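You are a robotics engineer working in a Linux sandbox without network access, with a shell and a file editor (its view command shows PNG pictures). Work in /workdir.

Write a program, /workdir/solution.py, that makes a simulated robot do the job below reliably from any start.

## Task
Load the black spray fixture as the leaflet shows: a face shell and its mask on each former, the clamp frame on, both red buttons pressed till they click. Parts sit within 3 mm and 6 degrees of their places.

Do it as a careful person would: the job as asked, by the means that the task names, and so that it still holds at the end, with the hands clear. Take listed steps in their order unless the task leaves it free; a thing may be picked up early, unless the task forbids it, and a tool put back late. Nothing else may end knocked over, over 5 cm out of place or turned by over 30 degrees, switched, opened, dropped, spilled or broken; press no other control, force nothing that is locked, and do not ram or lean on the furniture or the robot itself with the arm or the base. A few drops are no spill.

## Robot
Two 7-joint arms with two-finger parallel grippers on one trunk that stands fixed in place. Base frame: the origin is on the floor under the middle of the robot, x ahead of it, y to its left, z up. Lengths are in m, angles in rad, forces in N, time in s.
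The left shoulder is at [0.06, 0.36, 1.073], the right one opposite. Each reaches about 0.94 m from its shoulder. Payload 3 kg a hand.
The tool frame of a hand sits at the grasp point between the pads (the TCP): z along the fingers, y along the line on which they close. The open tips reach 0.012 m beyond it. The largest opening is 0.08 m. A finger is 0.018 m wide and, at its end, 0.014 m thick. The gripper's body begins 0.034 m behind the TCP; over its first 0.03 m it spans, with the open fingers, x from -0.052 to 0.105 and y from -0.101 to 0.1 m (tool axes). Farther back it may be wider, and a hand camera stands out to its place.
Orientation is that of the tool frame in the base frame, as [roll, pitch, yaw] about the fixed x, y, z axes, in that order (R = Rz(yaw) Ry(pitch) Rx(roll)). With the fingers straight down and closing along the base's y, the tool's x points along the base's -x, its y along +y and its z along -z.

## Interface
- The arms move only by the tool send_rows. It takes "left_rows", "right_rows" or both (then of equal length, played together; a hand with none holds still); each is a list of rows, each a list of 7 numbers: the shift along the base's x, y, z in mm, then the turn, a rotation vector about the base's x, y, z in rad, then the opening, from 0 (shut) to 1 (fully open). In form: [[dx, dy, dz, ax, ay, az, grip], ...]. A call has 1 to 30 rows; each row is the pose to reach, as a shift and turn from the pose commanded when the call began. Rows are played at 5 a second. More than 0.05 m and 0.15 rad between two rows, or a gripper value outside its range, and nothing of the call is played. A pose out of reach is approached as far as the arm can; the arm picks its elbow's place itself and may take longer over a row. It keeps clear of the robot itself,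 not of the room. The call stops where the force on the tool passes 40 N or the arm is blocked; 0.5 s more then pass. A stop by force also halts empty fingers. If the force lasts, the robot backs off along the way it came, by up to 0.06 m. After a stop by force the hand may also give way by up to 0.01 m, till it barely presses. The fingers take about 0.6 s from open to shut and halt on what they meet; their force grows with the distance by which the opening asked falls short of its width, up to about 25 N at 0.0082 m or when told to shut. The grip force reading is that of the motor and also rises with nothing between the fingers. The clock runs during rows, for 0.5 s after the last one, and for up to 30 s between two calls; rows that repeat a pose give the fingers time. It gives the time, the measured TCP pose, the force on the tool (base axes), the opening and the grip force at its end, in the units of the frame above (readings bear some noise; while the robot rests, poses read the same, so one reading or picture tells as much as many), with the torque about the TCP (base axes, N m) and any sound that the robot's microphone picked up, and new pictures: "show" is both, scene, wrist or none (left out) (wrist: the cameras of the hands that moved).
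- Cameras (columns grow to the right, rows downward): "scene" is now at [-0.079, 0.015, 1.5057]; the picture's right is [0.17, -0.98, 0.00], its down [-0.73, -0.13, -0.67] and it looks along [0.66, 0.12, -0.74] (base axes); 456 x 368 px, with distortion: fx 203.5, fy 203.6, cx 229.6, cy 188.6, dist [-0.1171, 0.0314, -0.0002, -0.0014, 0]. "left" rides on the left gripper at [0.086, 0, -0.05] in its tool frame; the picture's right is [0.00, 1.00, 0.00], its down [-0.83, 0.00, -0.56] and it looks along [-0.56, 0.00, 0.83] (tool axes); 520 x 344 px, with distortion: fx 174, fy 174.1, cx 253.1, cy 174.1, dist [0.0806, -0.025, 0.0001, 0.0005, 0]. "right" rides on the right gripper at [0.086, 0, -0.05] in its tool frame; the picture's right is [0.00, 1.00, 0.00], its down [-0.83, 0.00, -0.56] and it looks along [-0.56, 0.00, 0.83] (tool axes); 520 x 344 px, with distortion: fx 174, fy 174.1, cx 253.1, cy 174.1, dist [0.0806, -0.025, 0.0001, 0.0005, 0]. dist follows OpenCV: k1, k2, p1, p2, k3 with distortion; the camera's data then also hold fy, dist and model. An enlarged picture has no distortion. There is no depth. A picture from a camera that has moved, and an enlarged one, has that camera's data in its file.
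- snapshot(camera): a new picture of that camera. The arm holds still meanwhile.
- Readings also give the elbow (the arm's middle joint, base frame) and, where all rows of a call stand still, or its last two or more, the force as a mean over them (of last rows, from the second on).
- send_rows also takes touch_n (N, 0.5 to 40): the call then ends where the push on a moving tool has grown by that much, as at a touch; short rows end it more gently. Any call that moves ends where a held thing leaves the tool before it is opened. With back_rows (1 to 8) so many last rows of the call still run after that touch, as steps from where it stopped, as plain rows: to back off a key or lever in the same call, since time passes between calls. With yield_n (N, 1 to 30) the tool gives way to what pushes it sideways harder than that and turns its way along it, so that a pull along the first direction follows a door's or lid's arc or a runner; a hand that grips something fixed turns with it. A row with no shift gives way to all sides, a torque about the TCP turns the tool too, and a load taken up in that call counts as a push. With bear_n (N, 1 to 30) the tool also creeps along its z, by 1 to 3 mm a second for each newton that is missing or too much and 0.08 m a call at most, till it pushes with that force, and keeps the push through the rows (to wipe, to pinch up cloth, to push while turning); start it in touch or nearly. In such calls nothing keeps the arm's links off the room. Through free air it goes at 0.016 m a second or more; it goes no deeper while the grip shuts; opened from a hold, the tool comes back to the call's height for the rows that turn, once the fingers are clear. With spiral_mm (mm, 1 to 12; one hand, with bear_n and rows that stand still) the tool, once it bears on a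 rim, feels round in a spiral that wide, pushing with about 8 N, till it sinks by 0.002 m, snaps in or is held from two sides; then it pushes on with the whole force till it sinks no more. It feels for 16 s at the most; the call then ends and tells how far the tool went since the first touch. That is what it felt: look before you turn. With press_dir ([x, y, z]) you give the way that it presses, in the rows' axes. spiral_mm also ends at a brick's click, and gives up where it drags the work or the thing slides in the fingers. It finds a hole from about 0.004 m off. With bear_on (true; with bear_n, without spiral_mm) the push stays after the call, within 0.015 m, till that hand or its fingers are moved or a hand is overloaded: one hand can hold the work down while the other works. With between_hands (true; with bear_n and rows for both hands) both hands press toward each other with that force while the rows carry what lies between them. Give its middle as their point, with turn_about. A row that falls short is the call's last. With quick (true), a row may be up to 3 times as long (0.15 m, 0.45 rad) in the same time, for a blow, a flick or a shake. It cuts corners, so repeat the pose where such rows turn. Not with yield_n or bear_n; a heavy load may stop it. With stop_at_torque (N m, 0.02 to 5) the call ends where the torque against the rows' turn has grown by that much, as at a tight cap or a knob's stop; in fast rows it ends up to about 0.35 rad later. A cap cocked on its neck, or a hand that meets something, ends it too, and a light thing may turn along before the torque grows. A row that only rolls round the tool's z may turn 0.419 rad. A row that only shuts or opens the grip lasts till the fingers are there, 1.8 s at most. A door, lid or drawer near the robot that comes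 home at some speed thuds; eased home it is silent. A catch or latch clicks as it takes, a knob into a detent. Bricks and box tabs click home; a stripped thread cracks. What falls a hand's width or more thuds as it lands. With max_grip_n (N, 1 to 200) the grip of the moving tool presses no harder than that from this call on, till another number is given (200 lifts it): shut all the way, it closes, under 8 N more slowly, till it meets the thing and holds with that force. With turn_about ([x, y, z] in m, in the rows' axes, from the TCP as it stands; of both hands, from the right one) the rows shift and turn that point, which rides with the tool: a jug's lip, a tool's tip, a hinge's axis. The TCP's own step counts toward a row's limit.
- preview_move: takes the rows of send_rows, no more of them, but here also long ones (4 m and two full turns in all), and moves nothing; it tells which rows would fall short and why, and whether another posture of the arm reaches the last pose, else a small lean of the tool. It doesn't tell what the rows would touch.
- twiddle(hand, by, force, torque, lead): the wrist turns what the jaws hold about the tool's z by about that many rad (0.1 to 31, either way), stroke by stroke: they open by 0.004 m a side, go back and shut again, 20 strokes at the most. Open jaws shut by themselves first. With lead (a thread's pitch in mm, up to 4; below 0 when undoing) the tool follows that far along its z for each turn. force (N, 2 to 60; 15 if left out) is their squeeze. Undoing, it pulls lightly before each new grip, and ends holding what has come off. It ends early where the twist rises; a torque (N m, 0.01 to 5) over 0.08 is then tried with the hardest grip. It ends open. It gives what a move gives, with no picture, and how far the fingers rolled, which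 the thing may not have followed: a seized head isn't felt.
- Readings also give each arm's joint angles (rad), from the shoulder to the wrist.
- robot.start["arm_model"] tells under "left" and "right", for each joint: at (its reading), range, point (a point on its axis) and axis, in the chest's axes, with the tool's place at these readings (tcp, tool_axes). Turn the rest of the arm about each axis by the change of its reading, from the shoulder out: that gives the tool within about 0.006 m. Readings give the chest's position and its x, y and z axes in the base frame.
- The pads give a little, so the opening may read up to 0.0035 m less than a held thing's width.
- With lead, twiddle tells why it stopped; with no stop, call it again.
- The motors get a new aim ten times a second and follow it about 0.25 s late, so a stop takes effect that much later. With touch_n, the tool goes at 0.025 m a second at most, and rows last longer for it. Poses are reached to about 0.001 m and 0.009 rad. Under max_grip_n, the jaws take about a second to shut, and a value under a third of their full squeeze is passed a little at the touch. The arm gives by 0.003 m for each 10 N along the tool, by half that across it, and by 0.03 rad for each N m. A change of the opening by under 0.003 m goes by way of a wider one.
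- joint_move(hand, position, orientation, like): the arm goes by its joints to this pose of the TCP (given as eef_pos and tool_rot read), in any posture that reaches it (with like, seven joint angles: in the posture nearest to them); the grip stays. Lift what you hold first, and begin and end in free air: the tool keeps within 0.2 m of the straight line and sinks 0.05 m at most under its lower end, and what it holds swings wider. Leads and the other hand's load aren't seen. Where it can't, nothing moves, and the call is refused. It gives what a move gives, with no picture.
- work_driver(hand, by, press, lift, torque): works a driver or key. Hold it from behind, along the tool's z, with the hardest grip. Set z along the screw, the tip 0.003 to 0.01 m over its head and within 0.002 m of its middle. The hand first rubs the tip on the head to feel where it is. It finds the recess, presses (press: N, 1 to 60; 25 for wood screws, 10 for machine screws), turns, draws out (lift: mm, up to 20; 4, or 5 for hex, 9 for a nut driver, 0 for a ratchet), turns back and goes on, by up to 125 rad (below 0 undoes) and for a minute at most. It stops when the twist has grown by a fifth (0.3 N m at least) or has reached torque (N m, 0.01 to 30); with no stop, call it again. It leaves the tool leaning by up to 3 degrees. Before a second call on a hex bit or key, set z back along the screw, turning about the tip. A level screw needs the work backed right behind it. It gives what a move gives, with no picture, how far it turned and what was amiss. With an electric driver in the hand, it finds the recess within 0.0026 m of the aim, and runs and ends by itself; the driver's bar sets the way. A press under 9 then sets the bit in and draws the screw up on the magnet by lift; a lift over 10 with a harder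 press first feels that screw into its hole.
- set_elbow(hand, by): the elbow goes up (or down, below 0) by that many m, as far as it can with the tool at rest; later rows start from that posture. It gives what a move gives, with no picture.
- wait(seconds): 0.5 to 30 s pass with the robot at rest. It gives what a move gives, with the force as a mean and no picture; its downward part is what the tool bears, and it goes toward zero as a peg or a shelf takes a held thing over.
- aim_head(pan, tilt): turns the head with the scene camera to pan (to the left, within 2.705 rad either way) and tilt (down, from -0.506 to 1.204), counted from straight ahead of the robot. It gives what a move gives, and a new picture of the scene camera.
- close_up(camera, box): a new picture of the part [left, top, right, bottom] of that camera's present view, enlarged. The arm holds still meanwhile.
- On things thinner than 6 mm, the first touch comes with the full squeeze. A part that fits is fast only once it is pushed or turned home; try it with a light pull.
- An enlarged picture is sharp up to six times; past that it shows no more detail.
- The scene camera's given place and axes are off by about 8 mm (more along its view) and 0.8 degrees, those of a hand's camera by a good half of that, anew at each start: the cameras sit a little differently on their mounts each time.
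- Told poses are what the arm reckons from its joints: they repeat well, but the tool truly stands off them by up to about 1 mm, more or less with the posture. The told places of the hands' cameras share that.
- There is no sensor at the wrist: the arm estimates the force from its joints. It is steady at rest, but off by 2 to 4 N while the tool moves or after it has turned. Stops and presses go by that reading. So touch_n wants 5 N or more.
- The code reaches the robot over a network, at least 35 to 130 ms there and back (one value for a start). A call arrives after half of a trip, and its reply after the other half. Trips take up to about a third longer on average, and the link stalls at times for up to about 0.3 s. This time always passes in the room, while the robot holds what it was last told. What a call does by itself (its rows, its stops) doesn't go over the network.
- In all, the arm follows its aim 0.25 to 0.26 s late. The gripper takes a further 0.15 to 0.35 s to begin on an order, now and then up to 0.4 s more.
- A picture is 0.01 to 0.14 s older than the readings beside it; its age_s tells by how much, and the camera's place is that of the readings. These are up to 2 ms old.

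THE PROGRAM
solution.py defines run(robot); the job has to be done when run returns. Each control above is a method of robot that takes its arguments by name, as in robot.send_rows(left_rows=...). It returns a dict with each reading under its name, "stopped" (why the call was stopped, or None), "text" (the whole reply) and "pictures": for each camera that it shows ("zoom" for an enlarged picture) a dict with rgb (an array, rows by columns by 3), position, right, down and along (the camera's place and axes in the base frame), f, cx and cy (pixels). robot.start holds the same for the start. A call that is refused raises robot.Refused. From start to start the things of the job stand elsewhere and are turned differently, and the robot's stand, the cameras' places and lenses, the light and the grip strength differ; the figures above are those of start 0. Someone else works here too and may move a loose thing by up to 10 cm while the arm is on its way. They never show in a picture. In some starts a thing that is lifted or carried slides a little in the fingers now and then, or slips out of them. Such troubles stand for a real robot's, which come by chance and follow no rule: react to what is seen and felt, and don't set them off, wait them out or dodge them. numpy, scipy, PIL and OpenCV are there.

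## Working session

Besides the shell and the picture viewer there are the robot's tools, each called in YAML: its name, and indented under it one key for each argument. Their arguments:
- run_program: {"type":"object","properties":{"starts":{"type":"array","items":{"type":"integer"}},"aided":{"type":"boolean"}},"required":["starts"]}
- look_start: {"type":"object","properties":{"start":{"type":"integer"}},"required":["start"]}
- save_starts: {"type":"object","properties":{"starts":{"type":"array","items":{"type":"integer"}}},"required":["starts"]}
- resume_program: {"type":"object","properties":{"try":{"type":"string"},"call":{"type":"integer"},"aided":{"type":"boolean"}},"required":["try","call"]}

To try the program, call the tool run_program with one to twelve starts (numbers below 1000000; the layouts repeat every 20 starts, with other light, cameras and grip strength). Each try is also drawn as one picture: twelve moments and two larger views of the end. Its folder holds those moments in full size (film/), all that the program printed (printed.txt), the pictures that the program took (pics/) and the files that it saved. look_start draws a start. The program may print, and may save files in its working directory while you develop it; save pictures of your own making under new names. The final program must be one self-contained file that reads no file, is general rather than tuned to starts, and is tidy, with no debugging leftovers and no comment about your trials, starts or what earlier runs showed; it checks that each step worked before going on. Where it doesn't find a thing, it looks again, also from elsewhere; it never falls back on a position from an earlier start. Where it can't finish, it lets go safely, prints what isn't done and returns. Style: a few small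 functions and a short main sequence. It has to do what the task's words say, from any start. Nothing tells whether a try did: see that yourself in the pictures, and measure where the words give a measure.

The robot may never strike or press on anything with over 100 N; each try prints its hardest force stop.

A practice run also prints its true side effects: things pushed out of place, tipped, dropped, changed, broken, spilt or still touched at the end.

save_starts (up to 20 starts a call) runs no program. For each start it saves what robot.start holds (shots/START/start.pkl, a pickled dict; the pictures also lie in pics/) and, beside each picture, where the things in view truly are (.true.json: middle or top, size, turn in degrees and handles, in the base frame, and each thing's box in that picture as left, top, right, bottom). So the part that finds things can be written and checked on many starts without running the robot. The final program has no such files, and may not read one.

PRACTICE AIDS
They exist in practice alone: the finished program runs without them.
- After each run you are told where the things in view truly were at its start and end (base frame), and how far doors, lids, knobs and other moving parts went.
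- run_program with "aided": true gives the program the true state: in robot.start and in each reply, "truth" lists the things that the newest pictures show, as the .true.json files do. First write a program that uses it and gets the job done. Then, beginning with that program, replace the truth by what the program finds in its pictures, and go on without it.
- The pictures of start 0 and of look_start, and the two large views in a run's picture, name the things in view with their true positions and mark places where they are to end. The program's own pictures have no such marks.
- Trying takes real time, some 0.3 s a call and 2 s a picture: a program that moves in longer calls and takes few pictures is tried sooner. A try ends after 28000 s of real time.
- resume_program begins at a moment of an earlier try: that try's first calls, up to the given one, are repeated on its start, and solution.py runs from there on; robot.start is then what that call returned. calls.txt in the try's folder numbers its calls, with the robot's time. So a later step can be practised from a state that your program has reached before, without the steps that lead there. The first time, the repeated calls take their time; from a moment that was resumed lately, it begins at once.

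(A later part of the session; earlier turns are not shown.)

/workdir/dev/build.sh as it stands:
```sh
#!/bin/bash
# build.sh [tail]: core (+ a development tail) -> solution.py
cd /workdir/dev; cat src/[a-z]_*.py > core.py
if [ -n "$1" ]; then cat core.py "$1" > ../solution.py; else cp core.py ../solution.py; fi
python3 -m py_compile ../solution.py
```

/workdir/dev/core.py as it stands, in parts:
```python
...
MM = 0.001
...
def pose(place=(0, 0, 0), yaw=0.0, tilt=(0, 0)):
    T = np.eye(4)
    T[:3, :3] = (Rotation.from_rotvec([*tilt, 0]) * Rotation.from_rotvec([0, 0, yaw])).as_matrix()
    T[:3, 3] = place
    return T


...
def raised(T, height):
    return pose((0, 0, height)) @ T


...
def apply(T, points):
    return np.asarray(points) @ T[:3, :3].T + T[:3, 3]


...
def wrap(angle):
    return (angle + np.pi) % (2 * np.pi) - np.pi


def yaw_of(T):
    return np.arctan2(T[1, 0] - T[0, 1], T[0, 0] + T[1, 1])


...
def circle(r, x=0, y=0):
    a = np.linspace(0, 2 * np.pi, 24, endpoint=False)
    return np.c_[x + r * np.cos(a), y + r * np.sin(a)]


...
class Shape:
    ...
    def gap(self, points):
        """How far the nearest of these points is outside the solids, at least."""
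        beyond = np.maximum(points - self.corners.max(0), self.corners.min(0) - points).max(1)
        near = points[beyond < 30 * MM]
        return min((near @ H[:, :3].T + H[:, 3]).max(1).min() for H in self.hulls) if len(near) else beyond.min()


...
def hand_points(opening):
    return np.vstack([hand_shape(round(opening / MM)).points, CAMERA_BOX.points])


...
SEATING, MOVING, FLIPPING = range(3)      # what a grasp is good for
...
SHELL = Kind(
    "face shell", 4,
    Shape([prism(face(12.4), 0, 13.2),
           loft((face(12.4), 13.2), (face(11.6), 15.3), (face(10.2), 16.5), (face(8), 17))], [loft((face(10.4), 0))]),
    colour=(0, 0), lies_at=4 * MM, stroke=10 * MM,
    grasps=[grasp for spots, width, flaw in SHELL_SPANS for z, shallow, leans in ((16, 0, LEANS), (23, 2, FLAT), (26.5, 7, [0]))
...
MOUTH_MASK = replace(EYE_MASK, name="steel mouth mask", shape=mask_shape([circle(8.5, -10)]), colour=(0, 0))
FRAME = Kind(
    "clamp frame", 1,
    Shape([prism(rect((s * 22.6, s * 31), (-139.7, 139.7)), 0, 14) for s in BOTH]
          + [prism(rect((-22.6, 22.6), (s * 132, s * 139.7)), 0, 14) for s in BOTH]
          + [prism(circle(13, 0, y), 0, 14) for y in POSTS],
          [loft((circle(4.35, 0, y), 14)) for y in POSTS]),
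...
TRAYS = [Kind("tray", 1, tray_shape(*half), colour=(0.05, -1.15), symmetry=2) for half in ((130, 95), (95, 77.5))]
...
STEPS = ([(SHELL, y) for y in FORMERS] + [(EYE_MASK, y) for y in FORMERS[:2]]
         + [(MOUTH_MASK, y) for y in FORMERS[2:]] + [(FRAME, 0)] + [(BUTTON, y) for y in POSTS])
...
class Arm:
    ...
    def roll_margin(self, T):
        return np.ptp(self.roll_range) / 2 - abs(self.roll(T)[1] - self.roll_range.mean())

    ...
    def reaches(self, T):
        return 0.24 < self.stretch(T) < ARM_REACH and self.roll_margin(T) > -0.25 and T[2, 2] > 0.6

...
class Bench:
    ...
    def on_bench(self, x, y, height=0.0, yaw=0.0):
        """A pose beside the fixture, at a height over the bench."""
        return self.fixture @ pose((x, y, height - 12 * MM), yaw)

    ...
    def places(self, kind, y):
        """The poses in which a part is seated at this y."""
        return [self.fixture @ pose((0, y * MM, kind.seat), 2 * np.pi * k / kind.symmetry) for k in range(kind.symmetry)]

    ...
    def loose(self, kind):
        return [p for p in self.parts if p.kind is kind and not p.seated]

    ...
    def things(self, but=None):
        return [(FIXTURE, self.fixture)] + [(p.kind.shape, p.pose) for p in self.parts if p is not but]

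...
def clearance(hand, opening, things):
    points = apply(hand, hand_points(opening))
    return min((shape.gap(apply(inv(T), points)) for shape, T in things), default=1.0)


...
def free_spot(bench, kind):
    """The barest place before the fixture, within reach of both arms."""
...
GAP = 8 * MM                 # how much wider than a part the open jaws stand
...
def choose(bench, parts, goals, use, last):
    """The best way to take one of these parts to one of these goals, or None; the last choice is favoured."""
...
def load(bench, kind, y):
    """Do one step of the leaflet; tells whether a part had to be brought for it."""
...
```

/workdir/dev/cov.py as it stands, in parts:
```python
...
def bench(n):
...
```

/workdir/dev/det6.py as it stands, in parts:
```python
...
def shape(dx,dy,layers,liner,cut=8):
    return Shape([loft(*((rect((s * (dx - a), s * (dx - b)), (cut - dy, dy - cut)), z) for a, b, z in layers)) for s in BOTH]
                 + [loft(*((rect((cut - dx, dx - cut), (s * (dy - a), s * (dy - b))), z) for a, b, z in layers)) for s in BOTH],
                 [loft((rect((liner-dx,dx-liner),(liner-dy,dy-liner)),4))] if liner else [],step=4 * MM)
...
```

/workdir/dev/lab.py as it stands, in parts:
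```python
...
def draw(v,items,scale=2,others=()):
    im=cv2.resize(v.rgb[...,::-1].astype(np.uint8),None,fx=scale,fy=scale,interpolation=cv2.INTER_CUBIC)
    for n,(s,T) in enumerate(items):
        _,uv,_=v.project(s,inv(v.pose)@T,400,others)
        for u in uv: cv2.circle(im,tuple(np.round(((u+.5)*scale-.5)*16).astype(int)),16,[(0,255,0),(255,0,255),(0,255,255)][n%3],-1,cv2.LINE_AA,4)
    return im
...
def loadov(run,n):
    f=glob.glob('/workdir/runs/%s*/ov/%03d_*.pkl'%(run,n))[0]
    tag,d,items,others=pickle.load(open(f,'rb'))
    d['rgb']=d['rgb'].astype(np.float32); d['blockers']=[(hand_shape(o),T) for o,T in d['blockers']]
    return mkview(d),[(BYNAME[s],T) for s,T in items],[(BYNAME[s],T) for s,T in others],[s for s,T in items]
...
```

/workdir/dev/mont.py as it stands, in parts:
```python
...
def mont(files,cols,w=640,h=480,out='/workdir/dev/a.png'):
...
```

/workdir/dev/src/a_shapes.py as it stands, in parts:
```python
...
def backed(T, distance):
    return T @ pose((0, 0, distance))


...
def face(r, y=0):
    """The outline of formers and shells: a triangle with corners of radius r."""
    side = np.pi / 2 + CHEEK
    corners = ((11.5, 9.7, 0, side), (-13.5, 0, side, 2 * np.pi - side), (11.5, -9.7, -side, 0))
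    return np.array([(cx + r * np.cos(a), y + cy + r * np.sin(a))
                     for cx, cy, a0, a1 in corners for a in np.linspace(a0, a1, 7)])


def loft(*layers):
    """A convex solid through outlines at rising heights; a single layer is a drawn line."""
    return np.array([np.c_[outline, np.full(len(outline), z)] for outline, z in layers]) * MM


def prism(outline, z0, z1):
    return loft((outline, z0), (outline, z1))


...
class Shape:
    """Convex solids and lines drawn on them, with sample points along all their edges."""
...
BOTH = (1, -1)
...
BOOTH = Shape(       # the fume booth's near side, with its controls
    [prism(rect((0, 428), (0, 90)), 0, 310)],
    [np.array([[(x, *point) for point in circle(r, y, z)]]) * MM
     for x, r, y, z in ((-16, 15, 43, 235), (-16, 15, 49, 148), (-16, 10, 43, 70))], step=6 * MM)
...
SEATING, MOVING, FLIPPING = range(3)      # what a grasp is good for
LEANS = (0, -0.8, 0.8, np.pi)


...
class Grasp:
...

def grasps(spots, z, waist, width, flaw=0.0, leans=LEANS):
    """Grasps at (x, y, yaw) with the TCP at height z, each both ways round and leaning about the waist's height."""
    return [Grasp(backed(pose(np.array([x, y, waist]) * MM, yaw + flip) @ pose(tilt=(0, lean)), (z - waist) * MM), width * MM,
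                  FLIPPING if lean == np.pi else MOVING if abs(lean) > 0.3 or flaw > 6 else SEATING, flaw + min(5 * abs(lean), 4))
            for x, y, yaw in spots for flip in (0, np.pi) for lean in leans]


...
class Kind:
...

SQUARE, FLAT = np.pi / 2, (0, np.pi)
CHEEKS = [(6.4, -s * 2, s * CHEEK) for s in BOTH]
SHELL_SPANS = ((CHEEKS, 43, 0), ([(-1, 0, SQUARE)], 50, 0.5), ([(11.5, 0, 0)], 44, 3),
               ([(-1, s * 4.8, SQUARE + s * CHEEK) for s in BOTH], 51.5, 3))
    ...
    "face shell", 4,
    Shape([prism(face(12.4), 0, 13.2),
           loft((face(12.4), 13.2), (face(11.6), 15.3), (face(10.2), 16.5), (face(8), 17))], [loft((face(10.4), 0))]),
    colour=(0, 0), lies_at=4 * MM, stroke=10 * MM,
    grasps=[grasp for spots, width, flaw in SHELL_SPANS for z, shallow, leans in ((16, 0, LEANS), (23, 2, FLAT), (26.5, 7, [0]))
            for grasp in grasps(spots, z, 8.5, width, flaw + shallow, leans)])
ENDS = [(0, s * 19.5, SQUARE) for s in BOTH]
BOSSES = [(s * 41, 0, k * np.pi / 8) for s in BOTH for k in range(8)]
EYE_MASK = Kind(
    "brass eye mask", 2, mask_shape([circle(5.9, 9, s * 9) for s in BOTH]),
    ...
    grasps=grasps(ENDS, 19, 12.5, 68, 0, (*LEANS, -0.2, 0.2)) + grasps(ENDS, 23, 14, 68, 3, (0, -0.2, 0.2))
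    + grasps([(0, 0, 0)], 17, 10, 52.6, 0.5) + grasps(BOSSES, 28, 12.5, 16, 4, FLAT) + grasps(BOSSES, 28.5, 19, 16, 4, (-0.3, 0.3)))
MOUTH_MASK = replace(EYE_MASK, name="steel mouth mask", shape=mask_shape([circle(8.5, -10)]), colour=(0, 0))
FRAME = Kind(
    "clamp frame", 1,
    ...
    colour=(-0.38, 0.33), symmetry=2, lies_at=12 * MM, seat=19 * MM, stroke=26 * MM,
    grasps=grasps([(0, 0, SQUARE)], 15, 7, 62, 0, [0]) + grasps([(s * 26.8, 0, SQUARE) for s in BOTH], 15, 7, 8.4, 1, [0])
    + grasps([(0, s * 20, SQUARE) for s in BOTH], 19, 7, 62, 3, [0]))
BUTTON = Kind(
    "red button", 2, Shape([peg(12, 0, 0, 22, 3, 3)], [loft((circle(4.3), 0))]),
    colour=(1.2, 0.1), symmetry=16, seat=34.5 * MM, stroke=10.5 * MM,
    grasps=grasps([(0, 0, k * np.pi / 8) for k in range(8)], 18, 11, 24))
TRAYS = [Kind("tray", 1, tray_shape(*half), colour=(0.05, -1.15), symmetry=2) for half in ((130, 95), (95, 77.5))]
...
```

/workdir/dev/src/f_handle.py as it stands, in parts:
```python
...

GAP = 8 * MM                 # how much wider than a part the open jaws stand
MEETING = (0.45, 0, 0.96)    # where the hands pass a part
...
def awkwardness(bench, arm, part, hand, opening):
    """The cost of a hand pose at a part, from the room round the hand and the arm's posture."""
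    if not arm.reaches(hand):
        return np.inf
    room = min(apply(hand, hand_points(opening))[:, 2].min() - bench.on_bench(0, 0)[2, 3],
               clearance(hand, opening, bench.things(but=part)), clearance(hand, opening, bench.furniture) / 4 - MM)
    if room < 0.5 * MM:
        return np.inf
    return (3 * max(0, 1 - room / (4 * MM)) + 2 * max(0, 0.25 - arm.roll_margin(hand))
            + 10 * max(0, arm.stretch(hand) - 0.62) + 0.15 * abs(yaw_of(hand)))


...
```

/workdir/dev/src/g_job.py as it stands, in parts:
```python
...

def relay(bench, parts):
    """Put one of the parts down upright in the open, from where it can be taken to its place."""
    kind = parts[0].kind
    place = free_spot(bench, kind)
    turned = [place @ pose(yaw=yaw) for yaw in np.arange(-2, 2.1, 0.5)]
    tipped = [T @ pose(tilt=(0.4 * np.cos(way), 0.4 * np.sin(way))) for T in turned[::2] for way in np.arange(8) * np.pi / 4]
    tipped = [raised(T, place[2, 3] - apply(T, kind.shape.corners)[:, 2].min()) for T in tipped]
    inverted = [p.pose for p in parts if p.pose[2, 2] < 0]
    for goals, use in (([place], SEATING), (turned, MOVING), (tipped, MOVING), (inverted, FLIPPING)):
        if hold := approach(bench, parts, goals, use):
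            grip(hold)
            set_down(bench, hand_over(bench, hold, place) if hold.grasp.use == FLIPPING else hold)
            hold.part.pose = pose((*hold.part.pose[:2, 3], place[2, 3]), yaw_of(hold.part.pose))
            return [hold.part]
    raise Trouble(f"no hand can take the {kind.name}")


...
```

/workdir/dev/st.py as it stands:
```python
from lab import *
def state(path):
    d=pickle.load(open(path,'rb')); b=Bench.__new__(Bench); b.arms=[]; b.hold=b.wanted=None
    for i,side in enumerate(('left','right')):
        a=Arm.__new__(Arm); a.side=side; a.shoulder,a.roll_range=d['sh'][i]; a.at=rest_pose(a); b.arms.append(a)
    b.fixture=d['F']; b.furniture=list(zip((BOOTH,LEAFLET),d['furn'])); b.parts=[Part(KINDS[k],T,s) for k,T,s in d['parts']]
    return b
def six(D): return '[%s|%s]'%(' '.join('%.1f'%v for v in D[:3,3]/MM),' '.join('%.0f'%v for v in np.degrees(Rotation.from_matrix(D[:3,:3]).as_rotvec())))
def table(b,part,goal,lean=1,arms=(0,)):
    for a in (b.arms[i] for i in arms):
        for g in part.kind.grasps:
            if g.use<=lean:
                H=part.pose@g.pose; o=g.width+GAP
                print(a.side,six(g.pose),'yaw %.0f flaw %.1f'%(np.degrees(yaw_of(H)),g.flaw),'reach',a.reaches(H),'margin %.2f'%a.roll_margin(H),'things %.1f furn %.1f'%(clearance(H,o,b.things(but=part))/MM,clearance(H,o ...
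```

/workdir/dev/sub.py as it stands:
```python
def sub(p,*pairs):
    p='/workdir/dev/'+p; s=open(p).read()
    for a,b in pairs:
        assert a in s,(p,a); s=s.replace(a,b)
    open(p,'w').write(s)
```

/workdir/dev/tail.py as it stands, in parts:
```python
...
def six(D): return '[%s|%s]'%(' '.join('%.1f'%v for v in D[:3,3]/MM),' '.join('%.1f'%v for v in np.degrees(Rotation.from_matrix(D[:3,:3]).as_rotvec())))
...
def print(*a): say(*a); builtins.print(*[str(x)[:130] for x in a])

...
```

```bash
cd /workdir/dev; python3 - <<'E'
from sub import sub
sub('src/a_shapes.py',('''    Shape([prism(face(12.4), 0, 13.2),
           loft((face(12.4), 13.2), (face(11.6), 15.3), (face(10.2), 16.5), (face(8), 17))], [loft((face(10.4), 0))]),''',
'''    Shape([loft(*((face(r), z) for r, z in ((12.4, 0), (12.4, 13.2), (11.6, 15.3), (10.2, 16.5), (8, 17))))],
          [loft((face(10.4), 0))]),'''))
E
./build.sh; cat cov.py; python3 -c "import mujoco" ; ls /workdir/runs/026_start2[49] /workdir/runs/025_start9 /workdir/runs/016_start1 | tr '\n' ' '
```

```text
from st import *
def layouts():
    out={}
    for l in open('truths.txt'):
        if l.startswith('START'): cur=out.setdefault(int(l.split()[1]),{});continue
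        m=re.match(r'\s+(.*?) \[(.*?)\] \[(.*?)\] (\S+) ',l)
        if m: cur[m[1]]=(np.array(eval(m[2])),float(m[4]))
    return out
L=layouts()
def bench(n):
    b=state('/workdir/runs/025_start4/state_1.pkl'); l=L[n]
    pm=l['steel paint mask with 9 windows'][0] if 'steel paint mask with 9 windows' in l else None
    if pm is None: return None
    b.fixture=pose((pm[0]+0.19,pm[1]-0.1,0.762)); b.furniture=[(BOOTH,b.on_bench(-0.07,0.455))]
    lf=l.get('masking leaflet')
    b.furniture.append((LEAFLET,pose((*lf[0][:2],0.75),np.radians(lf[1]+90))@pose((-0.0965,0,0)) if lf else b.on_bench(0.25,-0.03)))
    b.parts=[Part(k,T) for k,T in TR[n]]
    for k,name in zip(TRAYS,('tray of face masks','tray of face shells')):
        if name in l: b.parts.append(Part(k,pose((*l[name][0][:2],0.75),np.radians(l[name][1]+90))))
    return b
def feasible(b,p):
    ys=[y for k,y in STEPS if k is p.kind]; res=[]
    saved=b.parts
    for y in ys[-1:]:
        i=STEPS.index((p.kind,y)); b.parts=[q for q in saved if q is p or q.kind is not p.kind]+[Part(k,b.places(k,yy)[0],True) for k,yy in STEPS[:i]]
        h=choose(b,[p],b.places(p.kind,y)[:4],0,None)
        res.append(h)
    b.parts=saved
    if all(res): return 'direct %.1f'%max(h.grasp.flaw for h in res)
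    place=b.on_bench(-0.16,-0.08,3*MM)
    for goals,lean,tag in (([place],0,'relay'),([place@pose(yaw=y) for y in np.arange(-2,2.1,.5)],1,'turned')):
        h=choose(b,[p],goals,lean,None)
        if h: return '%s %.1f'%(tag,h.grasp.flaw)
    return 'NONE'
if __name__=='__main__':
    from collections import Counter
    rng=np.random.default_rng(0); C=Counter()
    for n in L:
        b=bench(n)
        if b is None: print(n,'?'); continue
        r=[(p.kind.name[:5],feasible(b,p)) for p in b.parts if p.kind not in TRAYS]
        print(n,len(b.parts),[x for x in r if x[1] not in('direct 0.0','direct 0.5')])
        for t in range(int(sys.argv[1])):
            p=rng.choice([p for p in b.parts if p.kind not in (*TRAYS,FRAME,BUTTON)]); T0=p.pose
            for _ in range(50):
                a=rng.uniform(0,7); T=pose(rng.uniform(.03,.1)*np.array([np.cos(a),np.sin(a),0]))@T0@pose(yaw=rng.normal(0,.4)); T[2,3]=b.floor(T)
                pts=apply(T,p.kind.shape.points)
                if min(s.gap(apply(inv(W),pts)) for s,W in b.things(but=p)+b.furniture)>3*MM: break
            else: continue
            p.pose=T; f=feasible(b,p); C[p.kind.name[:5] if p.kind not in(EYE_MASK,MOUTH_MASK) else 'mask',f]+=1
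            if f=='NONE': print('   NONE',n,p.kind.name,(inv(b.fixture)@T)[:2,3],np.degrees(yaw_of(T)).round())
            p.pose=T0
    for k in sorted(C): print(k,C[k])
/workdir/runs/016_start1: calls.txt film film.png log.txt ov pics printed.txt solution.py state_1.pkl state_10.pkl state_11.pkl state_2.pkl state_3.pkl state_4.pkl state_5.pkl state_6.pkl state_7.pkl state_8.pkl state_9.pkl  /workdir/runs/025_start9: calls.txt film film.png first.pkl log.txt ov pics printed.txt solution.py state_1.pkl state_10.pkl state_11.pkl state_12.pkl state_13.pkl state_14.pkl state_15.pkl state_16.pkl state_17.pkl state_2.pkl state_3.pkl state_4.pkl state_5.pkl state_6.pkl state_7.pkl state_8.pkl state_9.pkl state_t10.pkl state_t11.pkl state_t12.pkl state_t13.pkl state_t14.pkl state_t15.pkl state_t16.pkl state_t17.pkl state_t6.pkl state_t7.pkl state_t8.pkl state_t9.pkl  /workdir/runs/026_start24: calls.txt film film.png first.pkl log.txt ov pics printed.txt solution.py state_1.pkl state_10.pkl state_11.pkl state_12.pkl state_13.pkl state_14.pkl state_15.pkl state_16.pkl state_17.pkl state_18.pkl state_19.pkl state_2.pkl state_3.pkl state_4.pkl state_5.pkl state_6.pkl state_7.pkl state_8.pkl state_9.pkl state_t10.pkl state_t11.pkl state_t12.pkl state_t13.pkl state_t14.pkl state_t15.pkl state_t16.pkl state_t17.pkl state_t18.pkl state_t19.pkl state_t5.pkl state_t8.pkl  /workdir/runs/026_start29: calls.txt film film.png first.pkl log.txt ov pics printed.txt solution.py state_1.pkl state_10.pkl state_11.pkl state_12.pkl state_13.pkl state_14.pkl state_15.pkl state_2.pkl state_3.pkl state_4.pkl state_5.pkl state_6.pkl state_7.pkl state_8.pkl state_9.pkl state_t10.pkl state_t11.pkl state_t12.pkl state_t13.pkl state_t14.pkl state_t15.pkl state_t4.pkl state_t5.pkl state_t6.pkl state_t7.pkl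 state_t8.pkl state_t9.pkl 
```

```bash
cd /workdir/dev; python3 -c "import mujoco; print('mujoco', mujoco.__version__)" 2>&1 | tail -1
```

```text
mujoco 3.10.0
```

```bash
cd /workdir/dev; cat > drops.py <<'E'
"""Offline: drop my own part models on my own bench model, to get plausible resting poses."""
import core, mujoco
from cov import *
from scipy.spatial import HalfspaceIntersection
def solids(shape):
    out=[]
    for k,H in enumerate(shape.hulls):
        c=shape.points[shape.owner==k].mean(0); out.append(HalfspaceIntersection(H,c).intersections)
    return out
def hollow():
    o,i=face(12.4),face(10.2); out=[]
    for k in range(0,21):
        q=np.array([o[k],o[(k+1)%21],i[(k+1)%21],i[k]]); out.append(prism(q,0,14).reshape(-1,3))
    out.append(loft((face(12.4),13.2),(face(11.6),15.3),(face(10.2),16.5),(face(8),17)).reshape(-1,3)); return out
SOL={}
def geoms(shape,assets):
    if id(shape) not in SOL: SOL[id(shape)]=hollow() if shape is SHELL.shape else solids(shape)
    s=''
    for k,v in enumerate(SOL[id(shape)]):
        n='m%d_%d'%(id(shape),k); assets[n]='<mesh name="%s" vertex="%s"/>'%(n,' '.join('%.5f'%x for x in v.ravel())); s+='<geom type="mesh" mesh="%s"/>'%n
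    return s
def at(T): q=Rotation.from_matrix(T[:3,:3]).as_quat(); return 'pos="%f %f %f" quat="%f %f %f %f"'%(*T[:3,3],q[3],*q[:3])
def drop(b,p,T,v,w):
    A={}; body=''.join('<body %s>%s</body>'%(at(W),geoms(s,A)) for s,W in b.things(but=p)+b.furniture)
    for q in b.parts:
        if q.kind in TRAYS: body+='<geom type="box" size="%f %f 0.004" %s/>'%(*(q.kind.shape.half-0.008),at(q.pose))
    body+='<geom type="box" size="0.13 0.2 0.003" %s/>'%at(b.on_bench(-0.2,0.01))
    body+='<body %s><freejoint/>%s</body>'%(at(T),geoms(p.kind.shape,A))
    m=mujoco.MjModel.from_xml_string('<mujoco><option timestep="0.001" cone="elliptic" noslip_iterations="3"/><default><geom friction="0.5" solref="0.005 0.7"/></default><asset>%s</asset><worldbody><geom type="plane" size="2 2 1" pos="0 0 0.75"/>%s</worldbody></mujoco>'%(''.join(A.values()),body))
    d=mujoco.MjData(m); d.qvel[:3]=v; d.qvel[3:]=w
    mujoco.mj_step(m,d,1500)
    R=pose(d.qpos[:3]); R[:3,:3]=Rotation.from_quat([*d.qpos[4:7],d.qpos[3]]).as_matrix(); return R
def scene(n,i):
    """The bench of layout n before step i, and the part for that step."""
    b=bench(n)
    if b is None: return None,None
    for k,y in STEPS[:i]:
        q=b.loose(k)
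        if q: q[0].pose=b.places(k,y)[0]; q[0].seated=True
    q=b.loose(STEPS[i][0]); return b,(q[0] if q else None)
if __name__=='__main__':
    rng=np.random.default_rng(1); out=[]
    for n in L:
        for i in [0,1,2,3]*3+[4,5,6,7]+[8,8,9,10]:
            b,p=scene(n,i)
            if p is None: continue
            G=min(b.places(*STEPS[i]),key=lambda G:abs(wrap(yaw_of(G)-yaw_of(p.pose)))); f=rng.uniform(0.1,1)
            T=pose((1-f)*p.pose[:3,3]+f*G[:3,3],yaw_of(p.pose)+f*wrap(yaw_of(G)-yaw_of(p.pose))); T[2,3]=0.775
            while min(s.gap(apply(inv(W)@T,p.kind.shape.points)) for s,W in b.things(but=p))<8*MM: T[2,3]+=0.004
            T[2,3]+=rng.uniform(0,0.02); kick=rng.uniform(0,1)*(0.3 if p.kind is FRAME else 1)
            R=drop(b,p,T,np.r_[rng.normal(0,0.2*kick,2),0],rng.normal(0,15*kick,3)); out.append((n,i,R))
    pickle.dump(out,open('drops.pkl','wb'))
    for lo,hi in ((0,4),(4,8),(8,9),(9,11)):
        t=np.degrees([np.arccos(R[2,2].clip(-1,1)) for n,i,R in out if lo<=i<hi]); print(STEPS[lo][0].name,len(t),np.histogram(t,[0,4,15,25,35,50,70,110,130,145,155,165,176,181])[0])
E
time python3 drops.py 2>&1 | tail
```

```text
face shell 240 [44 22 55 16  8  3  7  8 13 12 17  6 29]
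brass eye mask 80 [26 18 10  9  5  2  2  1  2  1  1  0  3]
clamp frame 40 [ 7 17  2  2  9  3  0  0  0  0  0  0  0]
red button 40 [ 9  0  0  0  0  0 30  0  1  0  0  0  0]
real	0m29.940s
user	0m29.006s
sys	0m0.762s
```

```bash
cd /workdir/dev; cat > cov2.py <<'E'
from drops import *
from collections import Counter
def way(b,p,i):
    kind=p.kind
    if h:=choose(b,[p],b.places(*STEPS[i])[:4],SEATING,None): return 'direct',h
    place=b.on_bench(-0.16,-0.06,3*MM)
    if 'relay_goals' in globals(): opts=relay_goals(kind,place,[p])
    else:
        turned=[place@pose(yaw=yaw) for yaw in np.arange(-2,2.1,0.5)]
        tipped=[T@pose(tilt=(0.4*np.cos(w),0.4*np.sin(w))) for T in turned[::2] for w in np.arange(8)*np.pi/4]
        tipped=[raised(T,place[2,3]-apply(T,kind.shape.corners)[:,2].min()) for T in tipped]
        opts=(([place],SEATING),(turned,MOVING),(tipped,MOVING),([p.pose]*int(p.pose[2,2]<0),FLIPPING))
    for k,(goals,use) in enumerate(opts):
        if goals and (h:=choose(b,[p],goals,use,None)): return 'relay%d'%k,h
    return 'NONE',None
if __name__=='__main__':
    lo,hi=map(int,sys.argv[1:3]); step=int(sys.argv[3]) if len(sys.argv)>3 else 1; C=Counter(); t0=time.time(); none=[]
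    D=[(k,*d) for k,d in enumerate(pickle.load(open('drops.pkl','rb'))) if lo<=d[1]<hi][::step]
    for k,n,i,R in D:
        b,p=scene(n,i); p.pose=R; t=np.degrees(np.arccos(R[2,2].clip(-1,1)))
        w,h=way(b,p,i); C[int(np.digitize(t,[5,25,50,130,155,175])),w]+=1
        if h is None: none.append('%d:t%.0f(%.0f,%.0f,%.0f)'%(k,t,*(apply(inv(b.fixture)@R,p.kind.shape.middle)/MM)))
    for c,name in enumerate(('flat','5-25','25-50','side','130-155','155-175','inv')): print(name,{w:v for (a,w),v in sorted(C.items()) if a==c})
    print(len(none),'of',len(D),' '.join(none)); print('%.0f s'%(time.time()-t0))
E
python3 cov2.py 0 4 & python3 cov2.py 4 8 > p.out; wait; cat p.out
```

```text
flat {'NONE': 1, 'direct': 34, 'relay0': 10}
5-25 {'NONE': 1, 'direct': 51, 'relay0': 24}
25-50 {'NONE': 1, 'direct': 13, 'relay0': 9, 'relay1': 1}
side {'NONE': 12, 'relay1': 4, 'relay2': 1, 'relay3': 1}
130-155 {'NONE': 4, 'relay3': 21}
155-175 {'relay3': 21}
inv {'relay3': 31}
19 of 240 8:t90(-34,-205,13) 47:t124(-28,-151,17) 85:t90(-24,-149,17) 121:t125(-42,-55,17) 150:t90(7,-217,9) 160:t0(-6,-295,0) 163:t143(-10,-204,3) 181:t143(-48,-201,3) 184:t90(-38,61,17) 189:t117(-16,-137,18) 190:t105(-10,-170,28) 224:t125(31,-120,21) 271:t15(-2,-93,15) 309:t118(-37,-85,18) 310:t121(31,-118,21) 347:t44(3,-197,8) 360:t122(-37,-52,17) 366:t135(86,-24,8) 370:t138(2,3,16)
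68 s
flat {'direct': 28}
5-25 {'direct': 26}
25-50 {'direct': 14}
side {'NONE': 1, 'direct': 2, 'relay1': 1, 'relay2': 1}
130-155 {'relay3': 3}
155-175 {'relay3': 1}
inv {'relay3': 3}
1 of 80 354:t117(2,-11,25)
10 s
```

```bash
cd /workdir/dev; cp -r src bak/src_026; python3 - <<'E'
from sub import sub
sub('src/a_shapes.py',
('''LEANS = (0, -0.8, 0.8, np.pi)
''','''SQUARE, FLAT = np.pi / 2, (0, np.pi)
LEANS = np.arange(-3, 5) * np.pi / 4
'''),
('''def grasps(spots, z, waist, width, flaw=0.0, leans=LEANS):
    """Grasps at (x, y, yaw) with the TCP at height z, each both ways round and leaning about the waist's height."""
    return [Grasp(backed(pose(np.array([x, y, waist]) * MM, yaw + flip) @ pose(tilt=(0, lean)), (z - waist) * MM), width * MM,
                  FLIPPING if lean == np.pi else MOVING if abs(lean) > 0.3 or flaw > 6 else SEATING, flaw + min(5 * abs(lean), 4))
            for x, y, yaw in spots for flip in (0, np.pi) for lean in leans]
''','''def grasps(spots, z, waist, width, flaw=0.0, leans=LEANS, roll=0.0):
    """Grasps at (x, y, yaw) with the TCP at height z, each both ways round. At the waist's height
    they lean about the line of the jaws, and roll either way across it."""
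    found = []
    for (x, y, yaw), flip, lean, askew in product(spots, FLAT, leans, {roll, -roll}):
        hand = pose(np.array([x, y, waist]) * MM, yaw + flip) @ pose(tilt=(0, lean)) @ pose(tilt=(askew, 0))
        use = MOVING if roll or flaw > 6 or 0.3 < abs(lean) < 3 else FLIPPING if lean > 3 else SEATING
        found.append(Grasp(backed(hand, (z - waist) * MM), width * MM, use, flaw + 5 * (use == MOVING) + 2 * abs(np.sin(lean))))
    return found
'''),
('''SQUARE, FLAT = np.pi / 2, (0, np.pi)
CHEEKS''','''CHEEKS'''),
('''    grasps=[grasp for spots, width, flaw in SHELL_SPANS for z, shallow, leans in ((16, 0, LEANS), (23, 2, FLAT), (26.5, 7, [0]))
            for grasp in grasps(spots, z, 8.5, width, flaw + shallow, leans)])
''','''    grasps=[grasp for spots, width, flaw in SHELL_SPANS
            for z, more, leans, roll in ((16, 0, LEANS, 0), (23, 2, FLAT, 0), (26.5, 6.5, FLAT, 0), (13, 4, FLAT, 0.35))
            for grasp in grasps(spots, z, 8.5, width + 8 * roll, flaw + more, leans, roll)]
    + grasps([(3, 0, k * np.pi / 6) for k in range(6)], 25.5, 8.5, 17, 5, [0], SQUARE))
'''),
('''    + grasps([(0, s * 20, SQUARE) for s in BOTH], 19, 7, 62, 3, [0]))''',
'''    + grasps([(0, s * 20, SQUARE) for s in BOTH], 19, 7, 62, 3, [0])
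    + grasps(RAILS, 11, 7, 13, 2, [0], 0.5) + grasps(RAILS, 9, 7, 14, 2, [0], SQUARE))'''),
('''grasps([(s * 26.8, 0, SQUARE) for s in BOTH], 15, 7, 8.4, 1, [0])''','''grasps(RAILS, 15, 7, 8.4, 1, [0])'''),
('''FRAME = Kind(''','''RAILS = [(s * 26.8, 0, SQUARE) for s in BOTH]
FRAME = Kind('''))
sub('src/g_job.py',
('''def relay(bench, parts):
    """Put one of the parts down upright in the open, from where it can be taken to its place."""
    kind = parts[0].kind
    place = free_spot(bench, kind)
    turned = [place @ pose(yaw=yaw) for yaw in np.arange(-2, 2.1, 0.5)]
    tipped = [T @ pose(tilt=(0.4 * np.cos(way), 0.4 * np.sin(way))) for T in turned[::2] for way in np.arange(8) * np.pi / 4]
    tipped = [raised(T, place[2, 3] - apply(T, kind.shape.corners)[:, 2].min()) for T in tipped]
    inverted = [p.pose for p in parts if p.pose[2, 2] < 0]
    for goals, use in (([place], SEATING), (turned, MOVING), (tipped, MOVING), (inverted, FLIPPING)):
''','''def relay_goals(kind, place, parts):
    """Poses at a place from which a part drops flat, with the grasps to use; upright ones first."""
    yield [place], SEATING
    for tilt in (0, 0.4, np.pi, np.pi - 0.4, 0.8, np.pi - 0.8, np.pi - 1.2):
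        ways = [0] if tilt in FLAT else np.arange(8) * np.pi / 4
        goals = [place @ pose(yaw=yaw) @ pose(tilt=(tilt * np.cos(way), tilt * np.sin(way))) for way in ways for yaw in range(-2, 4)]
        yield [raised(T, place[2, 3] - apply(T, kind.shape.corners)[:, 2].min()) for T in goals], FLIPPING


def relay(bench, parts):
    """Put one of the parts down in the open, if possible upright, so that it can be taken to its place."""
    kind = parts[0].kind
    place = free_spot(bench, kind)
    for goals, use in relay_goals(kind, place, parts):
'''))
E
./build.sh; python3 cov2.py 0 4 & (python3 cov2.py 4 8;python3 cov2.py 8 9;python3 cov2.py 9 11) > p.out; wait; cat p.out
```

```text
flat {'NONE': 1, 'direct': 34, 'relay0': 10}
5-25 {'NONE': 1, 'direct': 51, 'relay0': 24}
25-50 {'NONE': 1, 'direct': 13, 'relay0': 9, 'relay1': 1}
side {'NONE': 3, 'relay1': 4, 'relay2': 1, 'relay3': 4, 'relay4': 2, 'relay5': 1, 'relay7': 3}
130-155 {'relay3': 25}
155-175 {'relay3': 21}
inv {'relay3': 31}
6 of 240 160:t0(-6,-295,0) 189:t117(-16,-137,18) 224:t125(31,-120,21) 271:t15(-2,-93,15) 310:t121(31,-118,21) 347:t44(3,-197,8)
250 s
flat {'direct': 28}
5-25 {'direct': 26}
25-50 {'direct': 14}
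side {'direct': 2, 'relay1': 1, 'relay2': 1, 'relay3': 1}
130-155 {'relay3': 3}
155-175 {'relay3': 1}
inv {'relay3': 3}
0 of 80 
18 s
flat {'direct': 7}
5-25 {'direct': 18, 'relay0': 1}
25-50 {'direct': 7, 'relay2': 4}
side {'relay2': 3}
130-155 {}
155-175 {}
inv {}
0 of 40 
11 s
flat {'NONE': 1, 'direct': 8}
5-25 {}
25-50 {}
side {'NONE': 13, 'relay4': 1, 'relay5': 16}
130-155 {'NONE': 1}
155-175 {}
inv {}
15 of 40 18:t90(79,41,-0) 38:t90(125,-21,-0) 39:t90(205,-257,-0) 99:t90(52,-202,-0) 138:t90(5,90,31) 139:t90(52,-195,-0) 198:t90(10,95,31) 199:t90(54,-183,-0) 219:t90(205,-129,-0) 258:t90(-29,156,12) 278:t132(5,69,27) 279:t90(223,-234,-0) 319:t90(-3,-184,-0) 339:t90(55,-210,-0) 398:t0(4,120,30)
46 s
```

```bash
cd /workdir/dev; cat > why.py <<'E'
from cov2 import *
D=pickle.load(open('drops.pkl','rb')); ims=[]
for k in map(int,sys.argv[1:]):
    n,i,R=D[k]; b,p=scene(n,i); p.pose=R; rows=[]
    for a in b.arms:
        for g in p.kind.grasps:
            H=R@g.pose; o=g.width+GAP
            if a.reaches(H):
                c=[(clearance(H,o,[t])/MM,t[0]) for t in b.things(but=p)]; c=min(c,key=lambda x:x[0])
                fl=(apply(H,hand_points(o))[:,2].min()-0.75)/MM
                rows.append((min(c[0],fl),a.side,six(g.pose),g.use,'floor' if fl<c[0] else [nm for nm,s in BYNAME.items() if s is c[1]][0]))
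    rows.sort(key=lambda r:-r[0]); print(k,n,i,len(rows),*['\n   %.1f %s %s %d %s'%r for r in rows[:3]])
    im=np.full((500,500,3),255,np.uint8); c=apply(R,p.kind.shape.middle)
    for s,T in b.things():
        for q in apply(T,s.points): cv2.circle(im,(int(250-(q[1]-c[1])*2500),int(250-(q[0]-c[0])*2500)),1,(0,0,255) if T is R else (int(np.clip((q[2]-.75)*4000,0,255)),100,0),-1)
    cv2.putText(im,str(k),(8,30),0,1,(0,0,0),2); ims.append(im)
mont(ims,4,400,400)
E
python3 why.py 160 271 347 189 224 310 398 278
```

```text
160 8 0 142 
   -2.0 left [6.4 2.0 26.5|0 0 159] 1 face shell 
   -2.0 right [6.4 2.0 26.5|0 0 159] 1 face shell 
   -2.0 right [6.4 2.0 26.5|0 0 -21] 1 face shell
271 13 3 151 
   0.2 left [-1.0 -4.8 26.5|0 0 69] 1 fixture 
   0.2 left [-1.0 -4.8 26.5|-0 -0 -111] 1 fixture 
   0.2 right [-1.0 -4.8 26.5|0 0 69] 1 fixture
347 17 3 134 
   0.3 left [-1.0 -4.8 26.5|0 0 69] 1 tray 
   0.3 right [-1.0 -4.8 26.5|0 0 69] 1 tray 
   -0.4 left [-1.0 0.0 26.5|0 0 90] 1 tray
189 9 1 60 
   0.4 left [1.7 2.2 8.5|-53 78 53] 1 fixture 
   0.4 left [1.7 2.2 8.5|-85 -58 -85] 1 fixture 
   0.4 right [1.7 2.2 8.5|-53 78 53] 1 fixture
224 11 0 68 
   -0.7 left [11.3 -0.1 3.2|-25 133 10] 1 fixture 
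   -0.7 left [11.3 -0.1 3.2|-157 -29 -65] 1 fixture 
   -0.7 right [11.3 -0.1 3.2|-25 133 10] 1 fixture
310 15 2 62 
   -1.3 left [11.5 14.7 8.5|30 110 110] 1 fixture 
   -1.3 left [11.5 14.7 8.5|-88 24 -24] 1 fixture 
   -1.3 right [11.5 14.7 8.5|30 110 110] 1 fixture
398 19 9 84 
   -2.7 left [-4.9 0.0 15.9|-69 0 166] 1 clamp frame 
   -2.7 right [-4.9 0.0 15.9|-69 0 166] 1 clamp frame 
   -3.6 left [0.0 0.0 18.0|0 0 22] 0 clamp frame
278 13 9 66 
   -3.4 left [-3.5 3.5 6.1|-141 58 58] 1 clamp frame 
   -3.4 left [-3.5 3.5 6.1|-52 -126 -22] 1 clamp frame 
   -3.4 right [-3.5 3.5 6.1|-141 58 58] 1 clamp frame
```

View /workdir/dev/a.png

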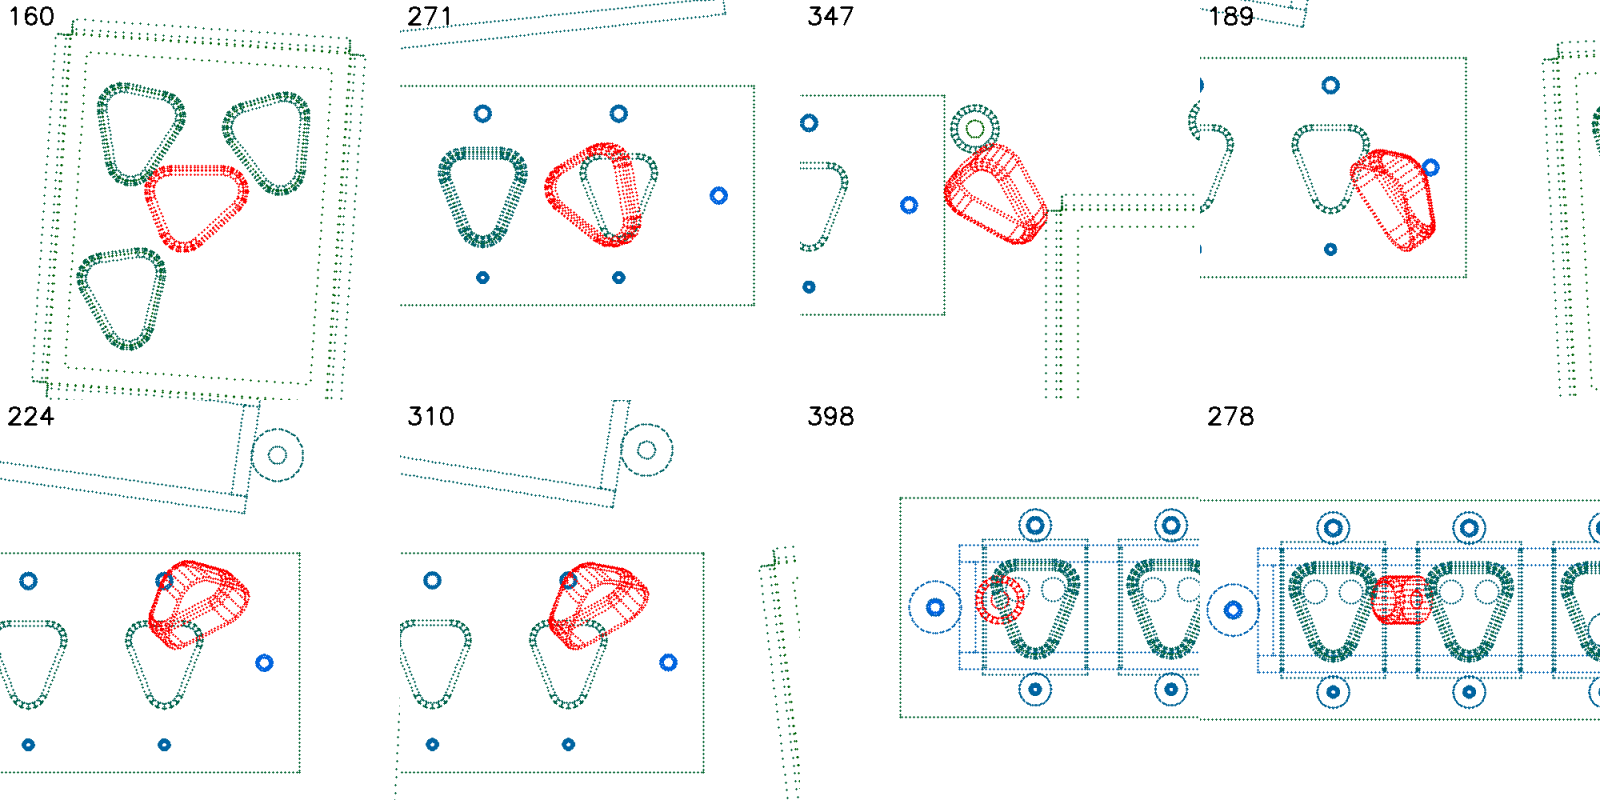

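```bash
cd /workdir/dev; cat > tmp.py <<'E'
from st import *
b=state('/workdir/runs/026_start24/state_t12.pkl')
p=b.loose(MOUTH_MASK)[0]; print('part',six(p.pose),'booth',six(b.furniture[0][1]),'fix',six(b.fixture)); print([ (six(q.pose)) for q in b.parts if q.kind in TRAYS])
a=b.arms[0]; rows=[]
for g in p.kind.grasps:
    H=p.pose@g.pose; o=g.width+GAP
    if a.reaches(H): rows.append((min(clearance(H,o,b.things(but=p))+0.002,clearance(H,o,b.furniture)/3),six(g.pose),'yaw %.0f w %.0f margin %.2f things %.1f furn %.1f'%(np.degrees(yaw_of(H)),g.width/MM,a.roll_margin(H),clearance(H,o,b.things(but=p))/MM,clearance(H,o,b.furniture)/MM)))
for r in sorted(rows,key=lambda r:-r[0])[:14]: print(*r[1:])
im=np.full((700,700,3),255,np.uint8); c=apply(p.pose,p.kind.shape.middle)
for s,T in b.things()+b.furniture:
    for q in apply(T,s.points): cv2.circle(im,(int(350-(q[1]-c[1])*2500),int(350-(q[0]-c[0])*2500)),1,(0,0,255) if T is p.pose else (int(np.clip((q[2]-.75)*4000,0,255)),100,0),-1)
v,items,others,_=loadov('026_start24',95)
mont([im,draw(v,items+b.furniture[:1],2)],2,780,600)
E
python3 tmp.py
```

```text
part [598.3 515.9 754.3|-0 -0 3] booth [519.8 553.8 749.9|0 0 0] fix [590.6 99.5 762.2|-0 -0 0]
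['[672.4 440.0 750.2|-0 0 -0]', '[551.5 -195.2 750.2|-0 -0 180]']
[-41.0 -2.8 28.1|13 -13 89] yaw 93 w 16 margin 0.74 things 3.6 furn 5.5
[0.0 -19.5 23.0|0 0 90] yaw 93 w 68 margin 0.69 things 0.7 furn 4.4
[-0.0 -21.3 22.8|9 -9 90] yaw 93 w 68 margin 0.69 things -0.5 furn 16.0
[-42.1 -2.6 28.1|10 -15 67] yaw 71 w 16 margin 1.13 things 3.6 furn 2.9
[-0.0 -24.1 17.1|35 -35 85] yaw 94 w 68 margin 0.68 things -1.7 furn 44.1
[-0.0 -24.1 17.1|35 35 -85] yaw -86 w 68 margin 1.90 things -1.7 furn 9.5
[-0.0 14.9 17.1|35 -35 85] yaw 94 w 68 margin 0.75 things -1.7 furn 5.1
[-0.0 -20.8 18.9|9 -9 90] yaw 93 w 68 margin 0.69 things -1.7 furn 15.5
[0.0 -19.5 19.0|0 0 90] yaw 93 w 68 margin 0.69 things -1.8 furn 4.4
[41.0 -2.8 28.1|13 -13 89] yaw 93 w 16 margin 0.71 things 8.2 furn 0.7
[-43.0 -2.0 28.1|7 -16 45] yaw 48 w 16 margin 1.53 things 3.6 furn -0.1
[39.9 -2.6 28.1|10 -15 67] yaw 71 w 16 margin 1.10 things 6.3 furn -3.4
[-39.9 -2.6 28.1|17 -11 112] yaw 116 w 16 margin 0.35 things 3.6 furn -9.3
[-41.0 0.0 28.0|0 0 90] yaw 93 w 16 margin 0.75 things 5.6 furn -12.6
```

View /workdir/dev/a.png

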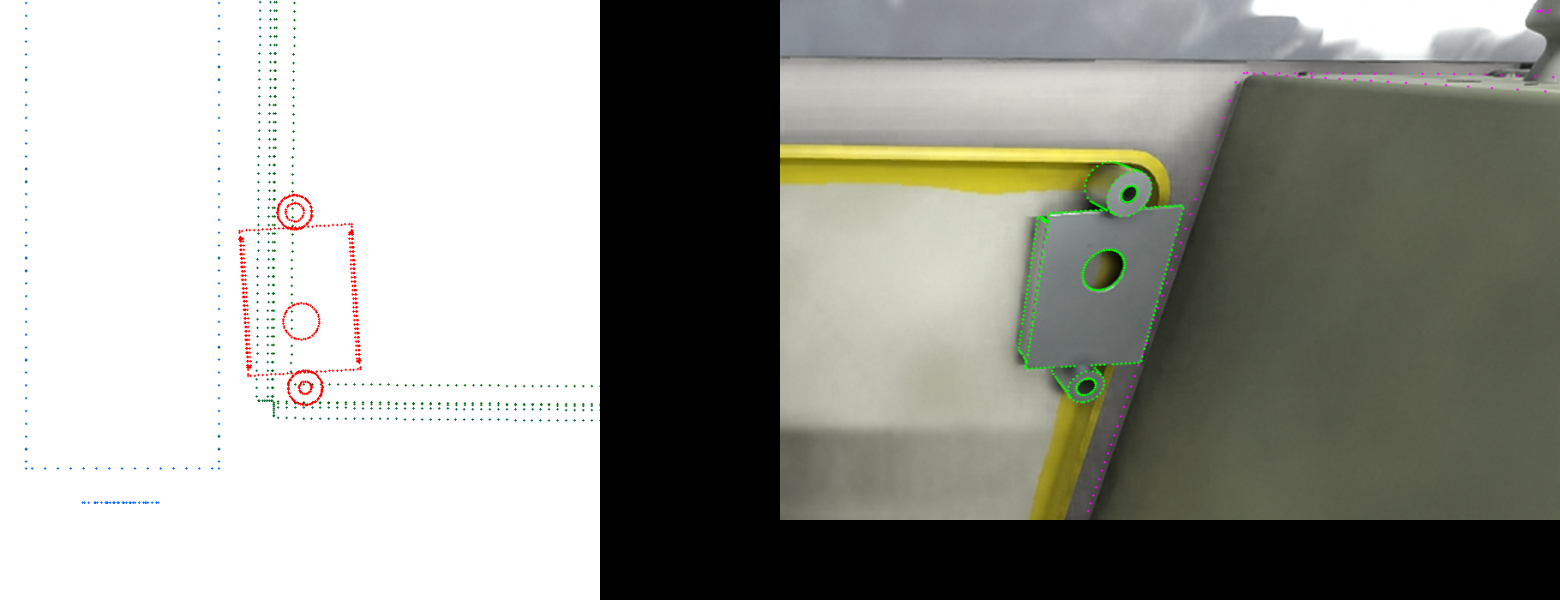

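```bash
cd /workdir/dev; python3 - <<'E'
from sub import sub
sub('src/a_shapes.py',
('''LEANS = np.arange(-3, 5) * np.pi / 4''','''LEANS = np.arange(-7, 9) * np.pi / 8'''),
('''grasps(BOSSES, 28, 12.5, 16, 4, FLAT) + grasps(BOSSES, 28.5, 19, 16, 4, (-0.3, 0.3)))''',
 '''grasps(BOSSES, 28, 12.5, 16, 7, FLAT) + grasps(BOSSES, 30.3, 27, 16, 7, (-0.5, -0.25, 0.25, 0.5)))'''),
('''    grasps=grasps([(0, 0, k * np.pi / 8) for k in range(8)], 18, 11, 24))''',
 '''    grasps=grasps(SPOKES, 18, 11, 24) + grasps(SPOKES, 24, 11, 24, 3))'''),
('''BUTTON = Kind(''','''SPOKES = [(0, 0, k * np.pi / 8) for k in range(8)]
BUTTON = Kind('''))
sub('src/f_handle.py',('GAP = 8 * MM ','GAP = 7 * MM '),('if room < 0.5 * MM:','if room < 0:'),('/ 4 - MM)','/ 4 - 1.5 * MM)'))
sub('src/g_job.py',('np.pi - 0.8, np.pi - 1.2):','np.pi - 0.8, np.pi - 1.2, SQUARE):'))
E
./build.sh; cat > tmp.py <<'E'
from cov2 import *
for dy in (-6,-3,0,3):
  for dz in (-1,0,1):
    b=state('/workdir/runs/026_start24/state_t12.pkl'); p=b.loose(MOUTH_MASK)[0]; p.pose=raised(p.pose,dz*MM)
    b.furniture[0]=(BOOTH,pose((0,dy*MM,0))@b.furniture[0][1]); w,h=way(b,p,7)
    H=p.pose@h.hand; o=h.grasp.width+GAP
    print(dy,dz,w,six(h.hand),'things %.1f furn %.1f'%(clearance(H,o,b.things(but=p))/MM,clearance(H,o,b.furniture)/MM))
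E
python3 tmp.py; python3 cov2.py 0 4 & (python3 cov2.py 4 8;python3 cov2.py 9 11) > p.out; wait; cat p.out
```

```text
-6 -1 relay1 [-41.6 -1.5 29.9|17 -25 66] things 2.1 furn 7.3
-6 0 relay1 [-41.0 -1.6 29.9|22 -22 88] things 0.6 furn 10.4
-6 1 direct [-0.0 -21.3 22.8|9 -9 90] things 0.2 furn 10.0
-3 -1 relay1 [-41.6 -1.5 29.9|17 -25 66] things 2.1 furn 10.3
-3 0 relay1 [-41.6 -1.5 29.9|17 -25 66] things 2.8 furn 10.3
-3 1 direct [-0.0 -21.3 22.8|9 -9 90] things 0.2 furn 13.0
0 -1 relay1 [-41.6 -1.5 29.9|17 -25 66] things 2.1 furn 13.3
0 0 relay1 [-41.6 -1.5 29.9|17 -25 66] things 2.8 furn 13.3
0 1 direct [-0.0 -21.3 22.8|9 -9 90] things 0.2 furn 16.0
3 -1 relay1 [-41.6 -1.5 29.9|17 -25 66] things 2.1 furn 16.3
3 0 direct [0.0 -19.5 23.0|0 0 90] things 0.7 furn 7.4
3 1 direct [0.0 -19.5 23.0|0 0 90] things 1.7 furn 7.4
flat {'NONE': 1, 'direct': 35, 'relay0': 9}
5-25 {'direct': 52, 'relay0': 24}
25-50 {'direct': 13, 'relay0': 10, 'relay1': 1}
side {'NONE': 2, 'relay1': 4, 'relay2': 3, 'relay3': 5, 'relay4': 1, 'relay5': 1, 'relay7': 2}
130-155 {'relay3': 25}
155-175 {'relay3': 21}
inv {'relay3': 31}
3 of 240 160:t0(-6,-295,0) 224:t125(31,-120,21) 310:t121(31,-118,21)
318 s
flat {'direct': 25, 'relay0': 2, 'relay1': 1}
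5-25 {'direct': 26}
25-50 {'direct': 14}
side {'direct': 2, 'relay1': 1, 'relay2': 1, 'relay3': 1}
130-155 {'relay3': 3}
155-175 {'relay3': 1}
inv {'relay3': 3}
0 of 80 
20 s
flat {'NONE': 1, 'direct': 8}
5-25 {}
25-50 {}
side {'NONE': 4, 'relay2': 11, 'relay4': 8, 'relay5': 7}
130-155 {'NONE': 1}
155-175 {}
inv {}
6 of 40 39:t90(205,-257,-0) 138:t90(5,90,31) 258:t90(-29,156,12) 278:t132(5,69,27) 319:t90(-3,-184,-0) 398:t0(4,120,30)
133 s
```

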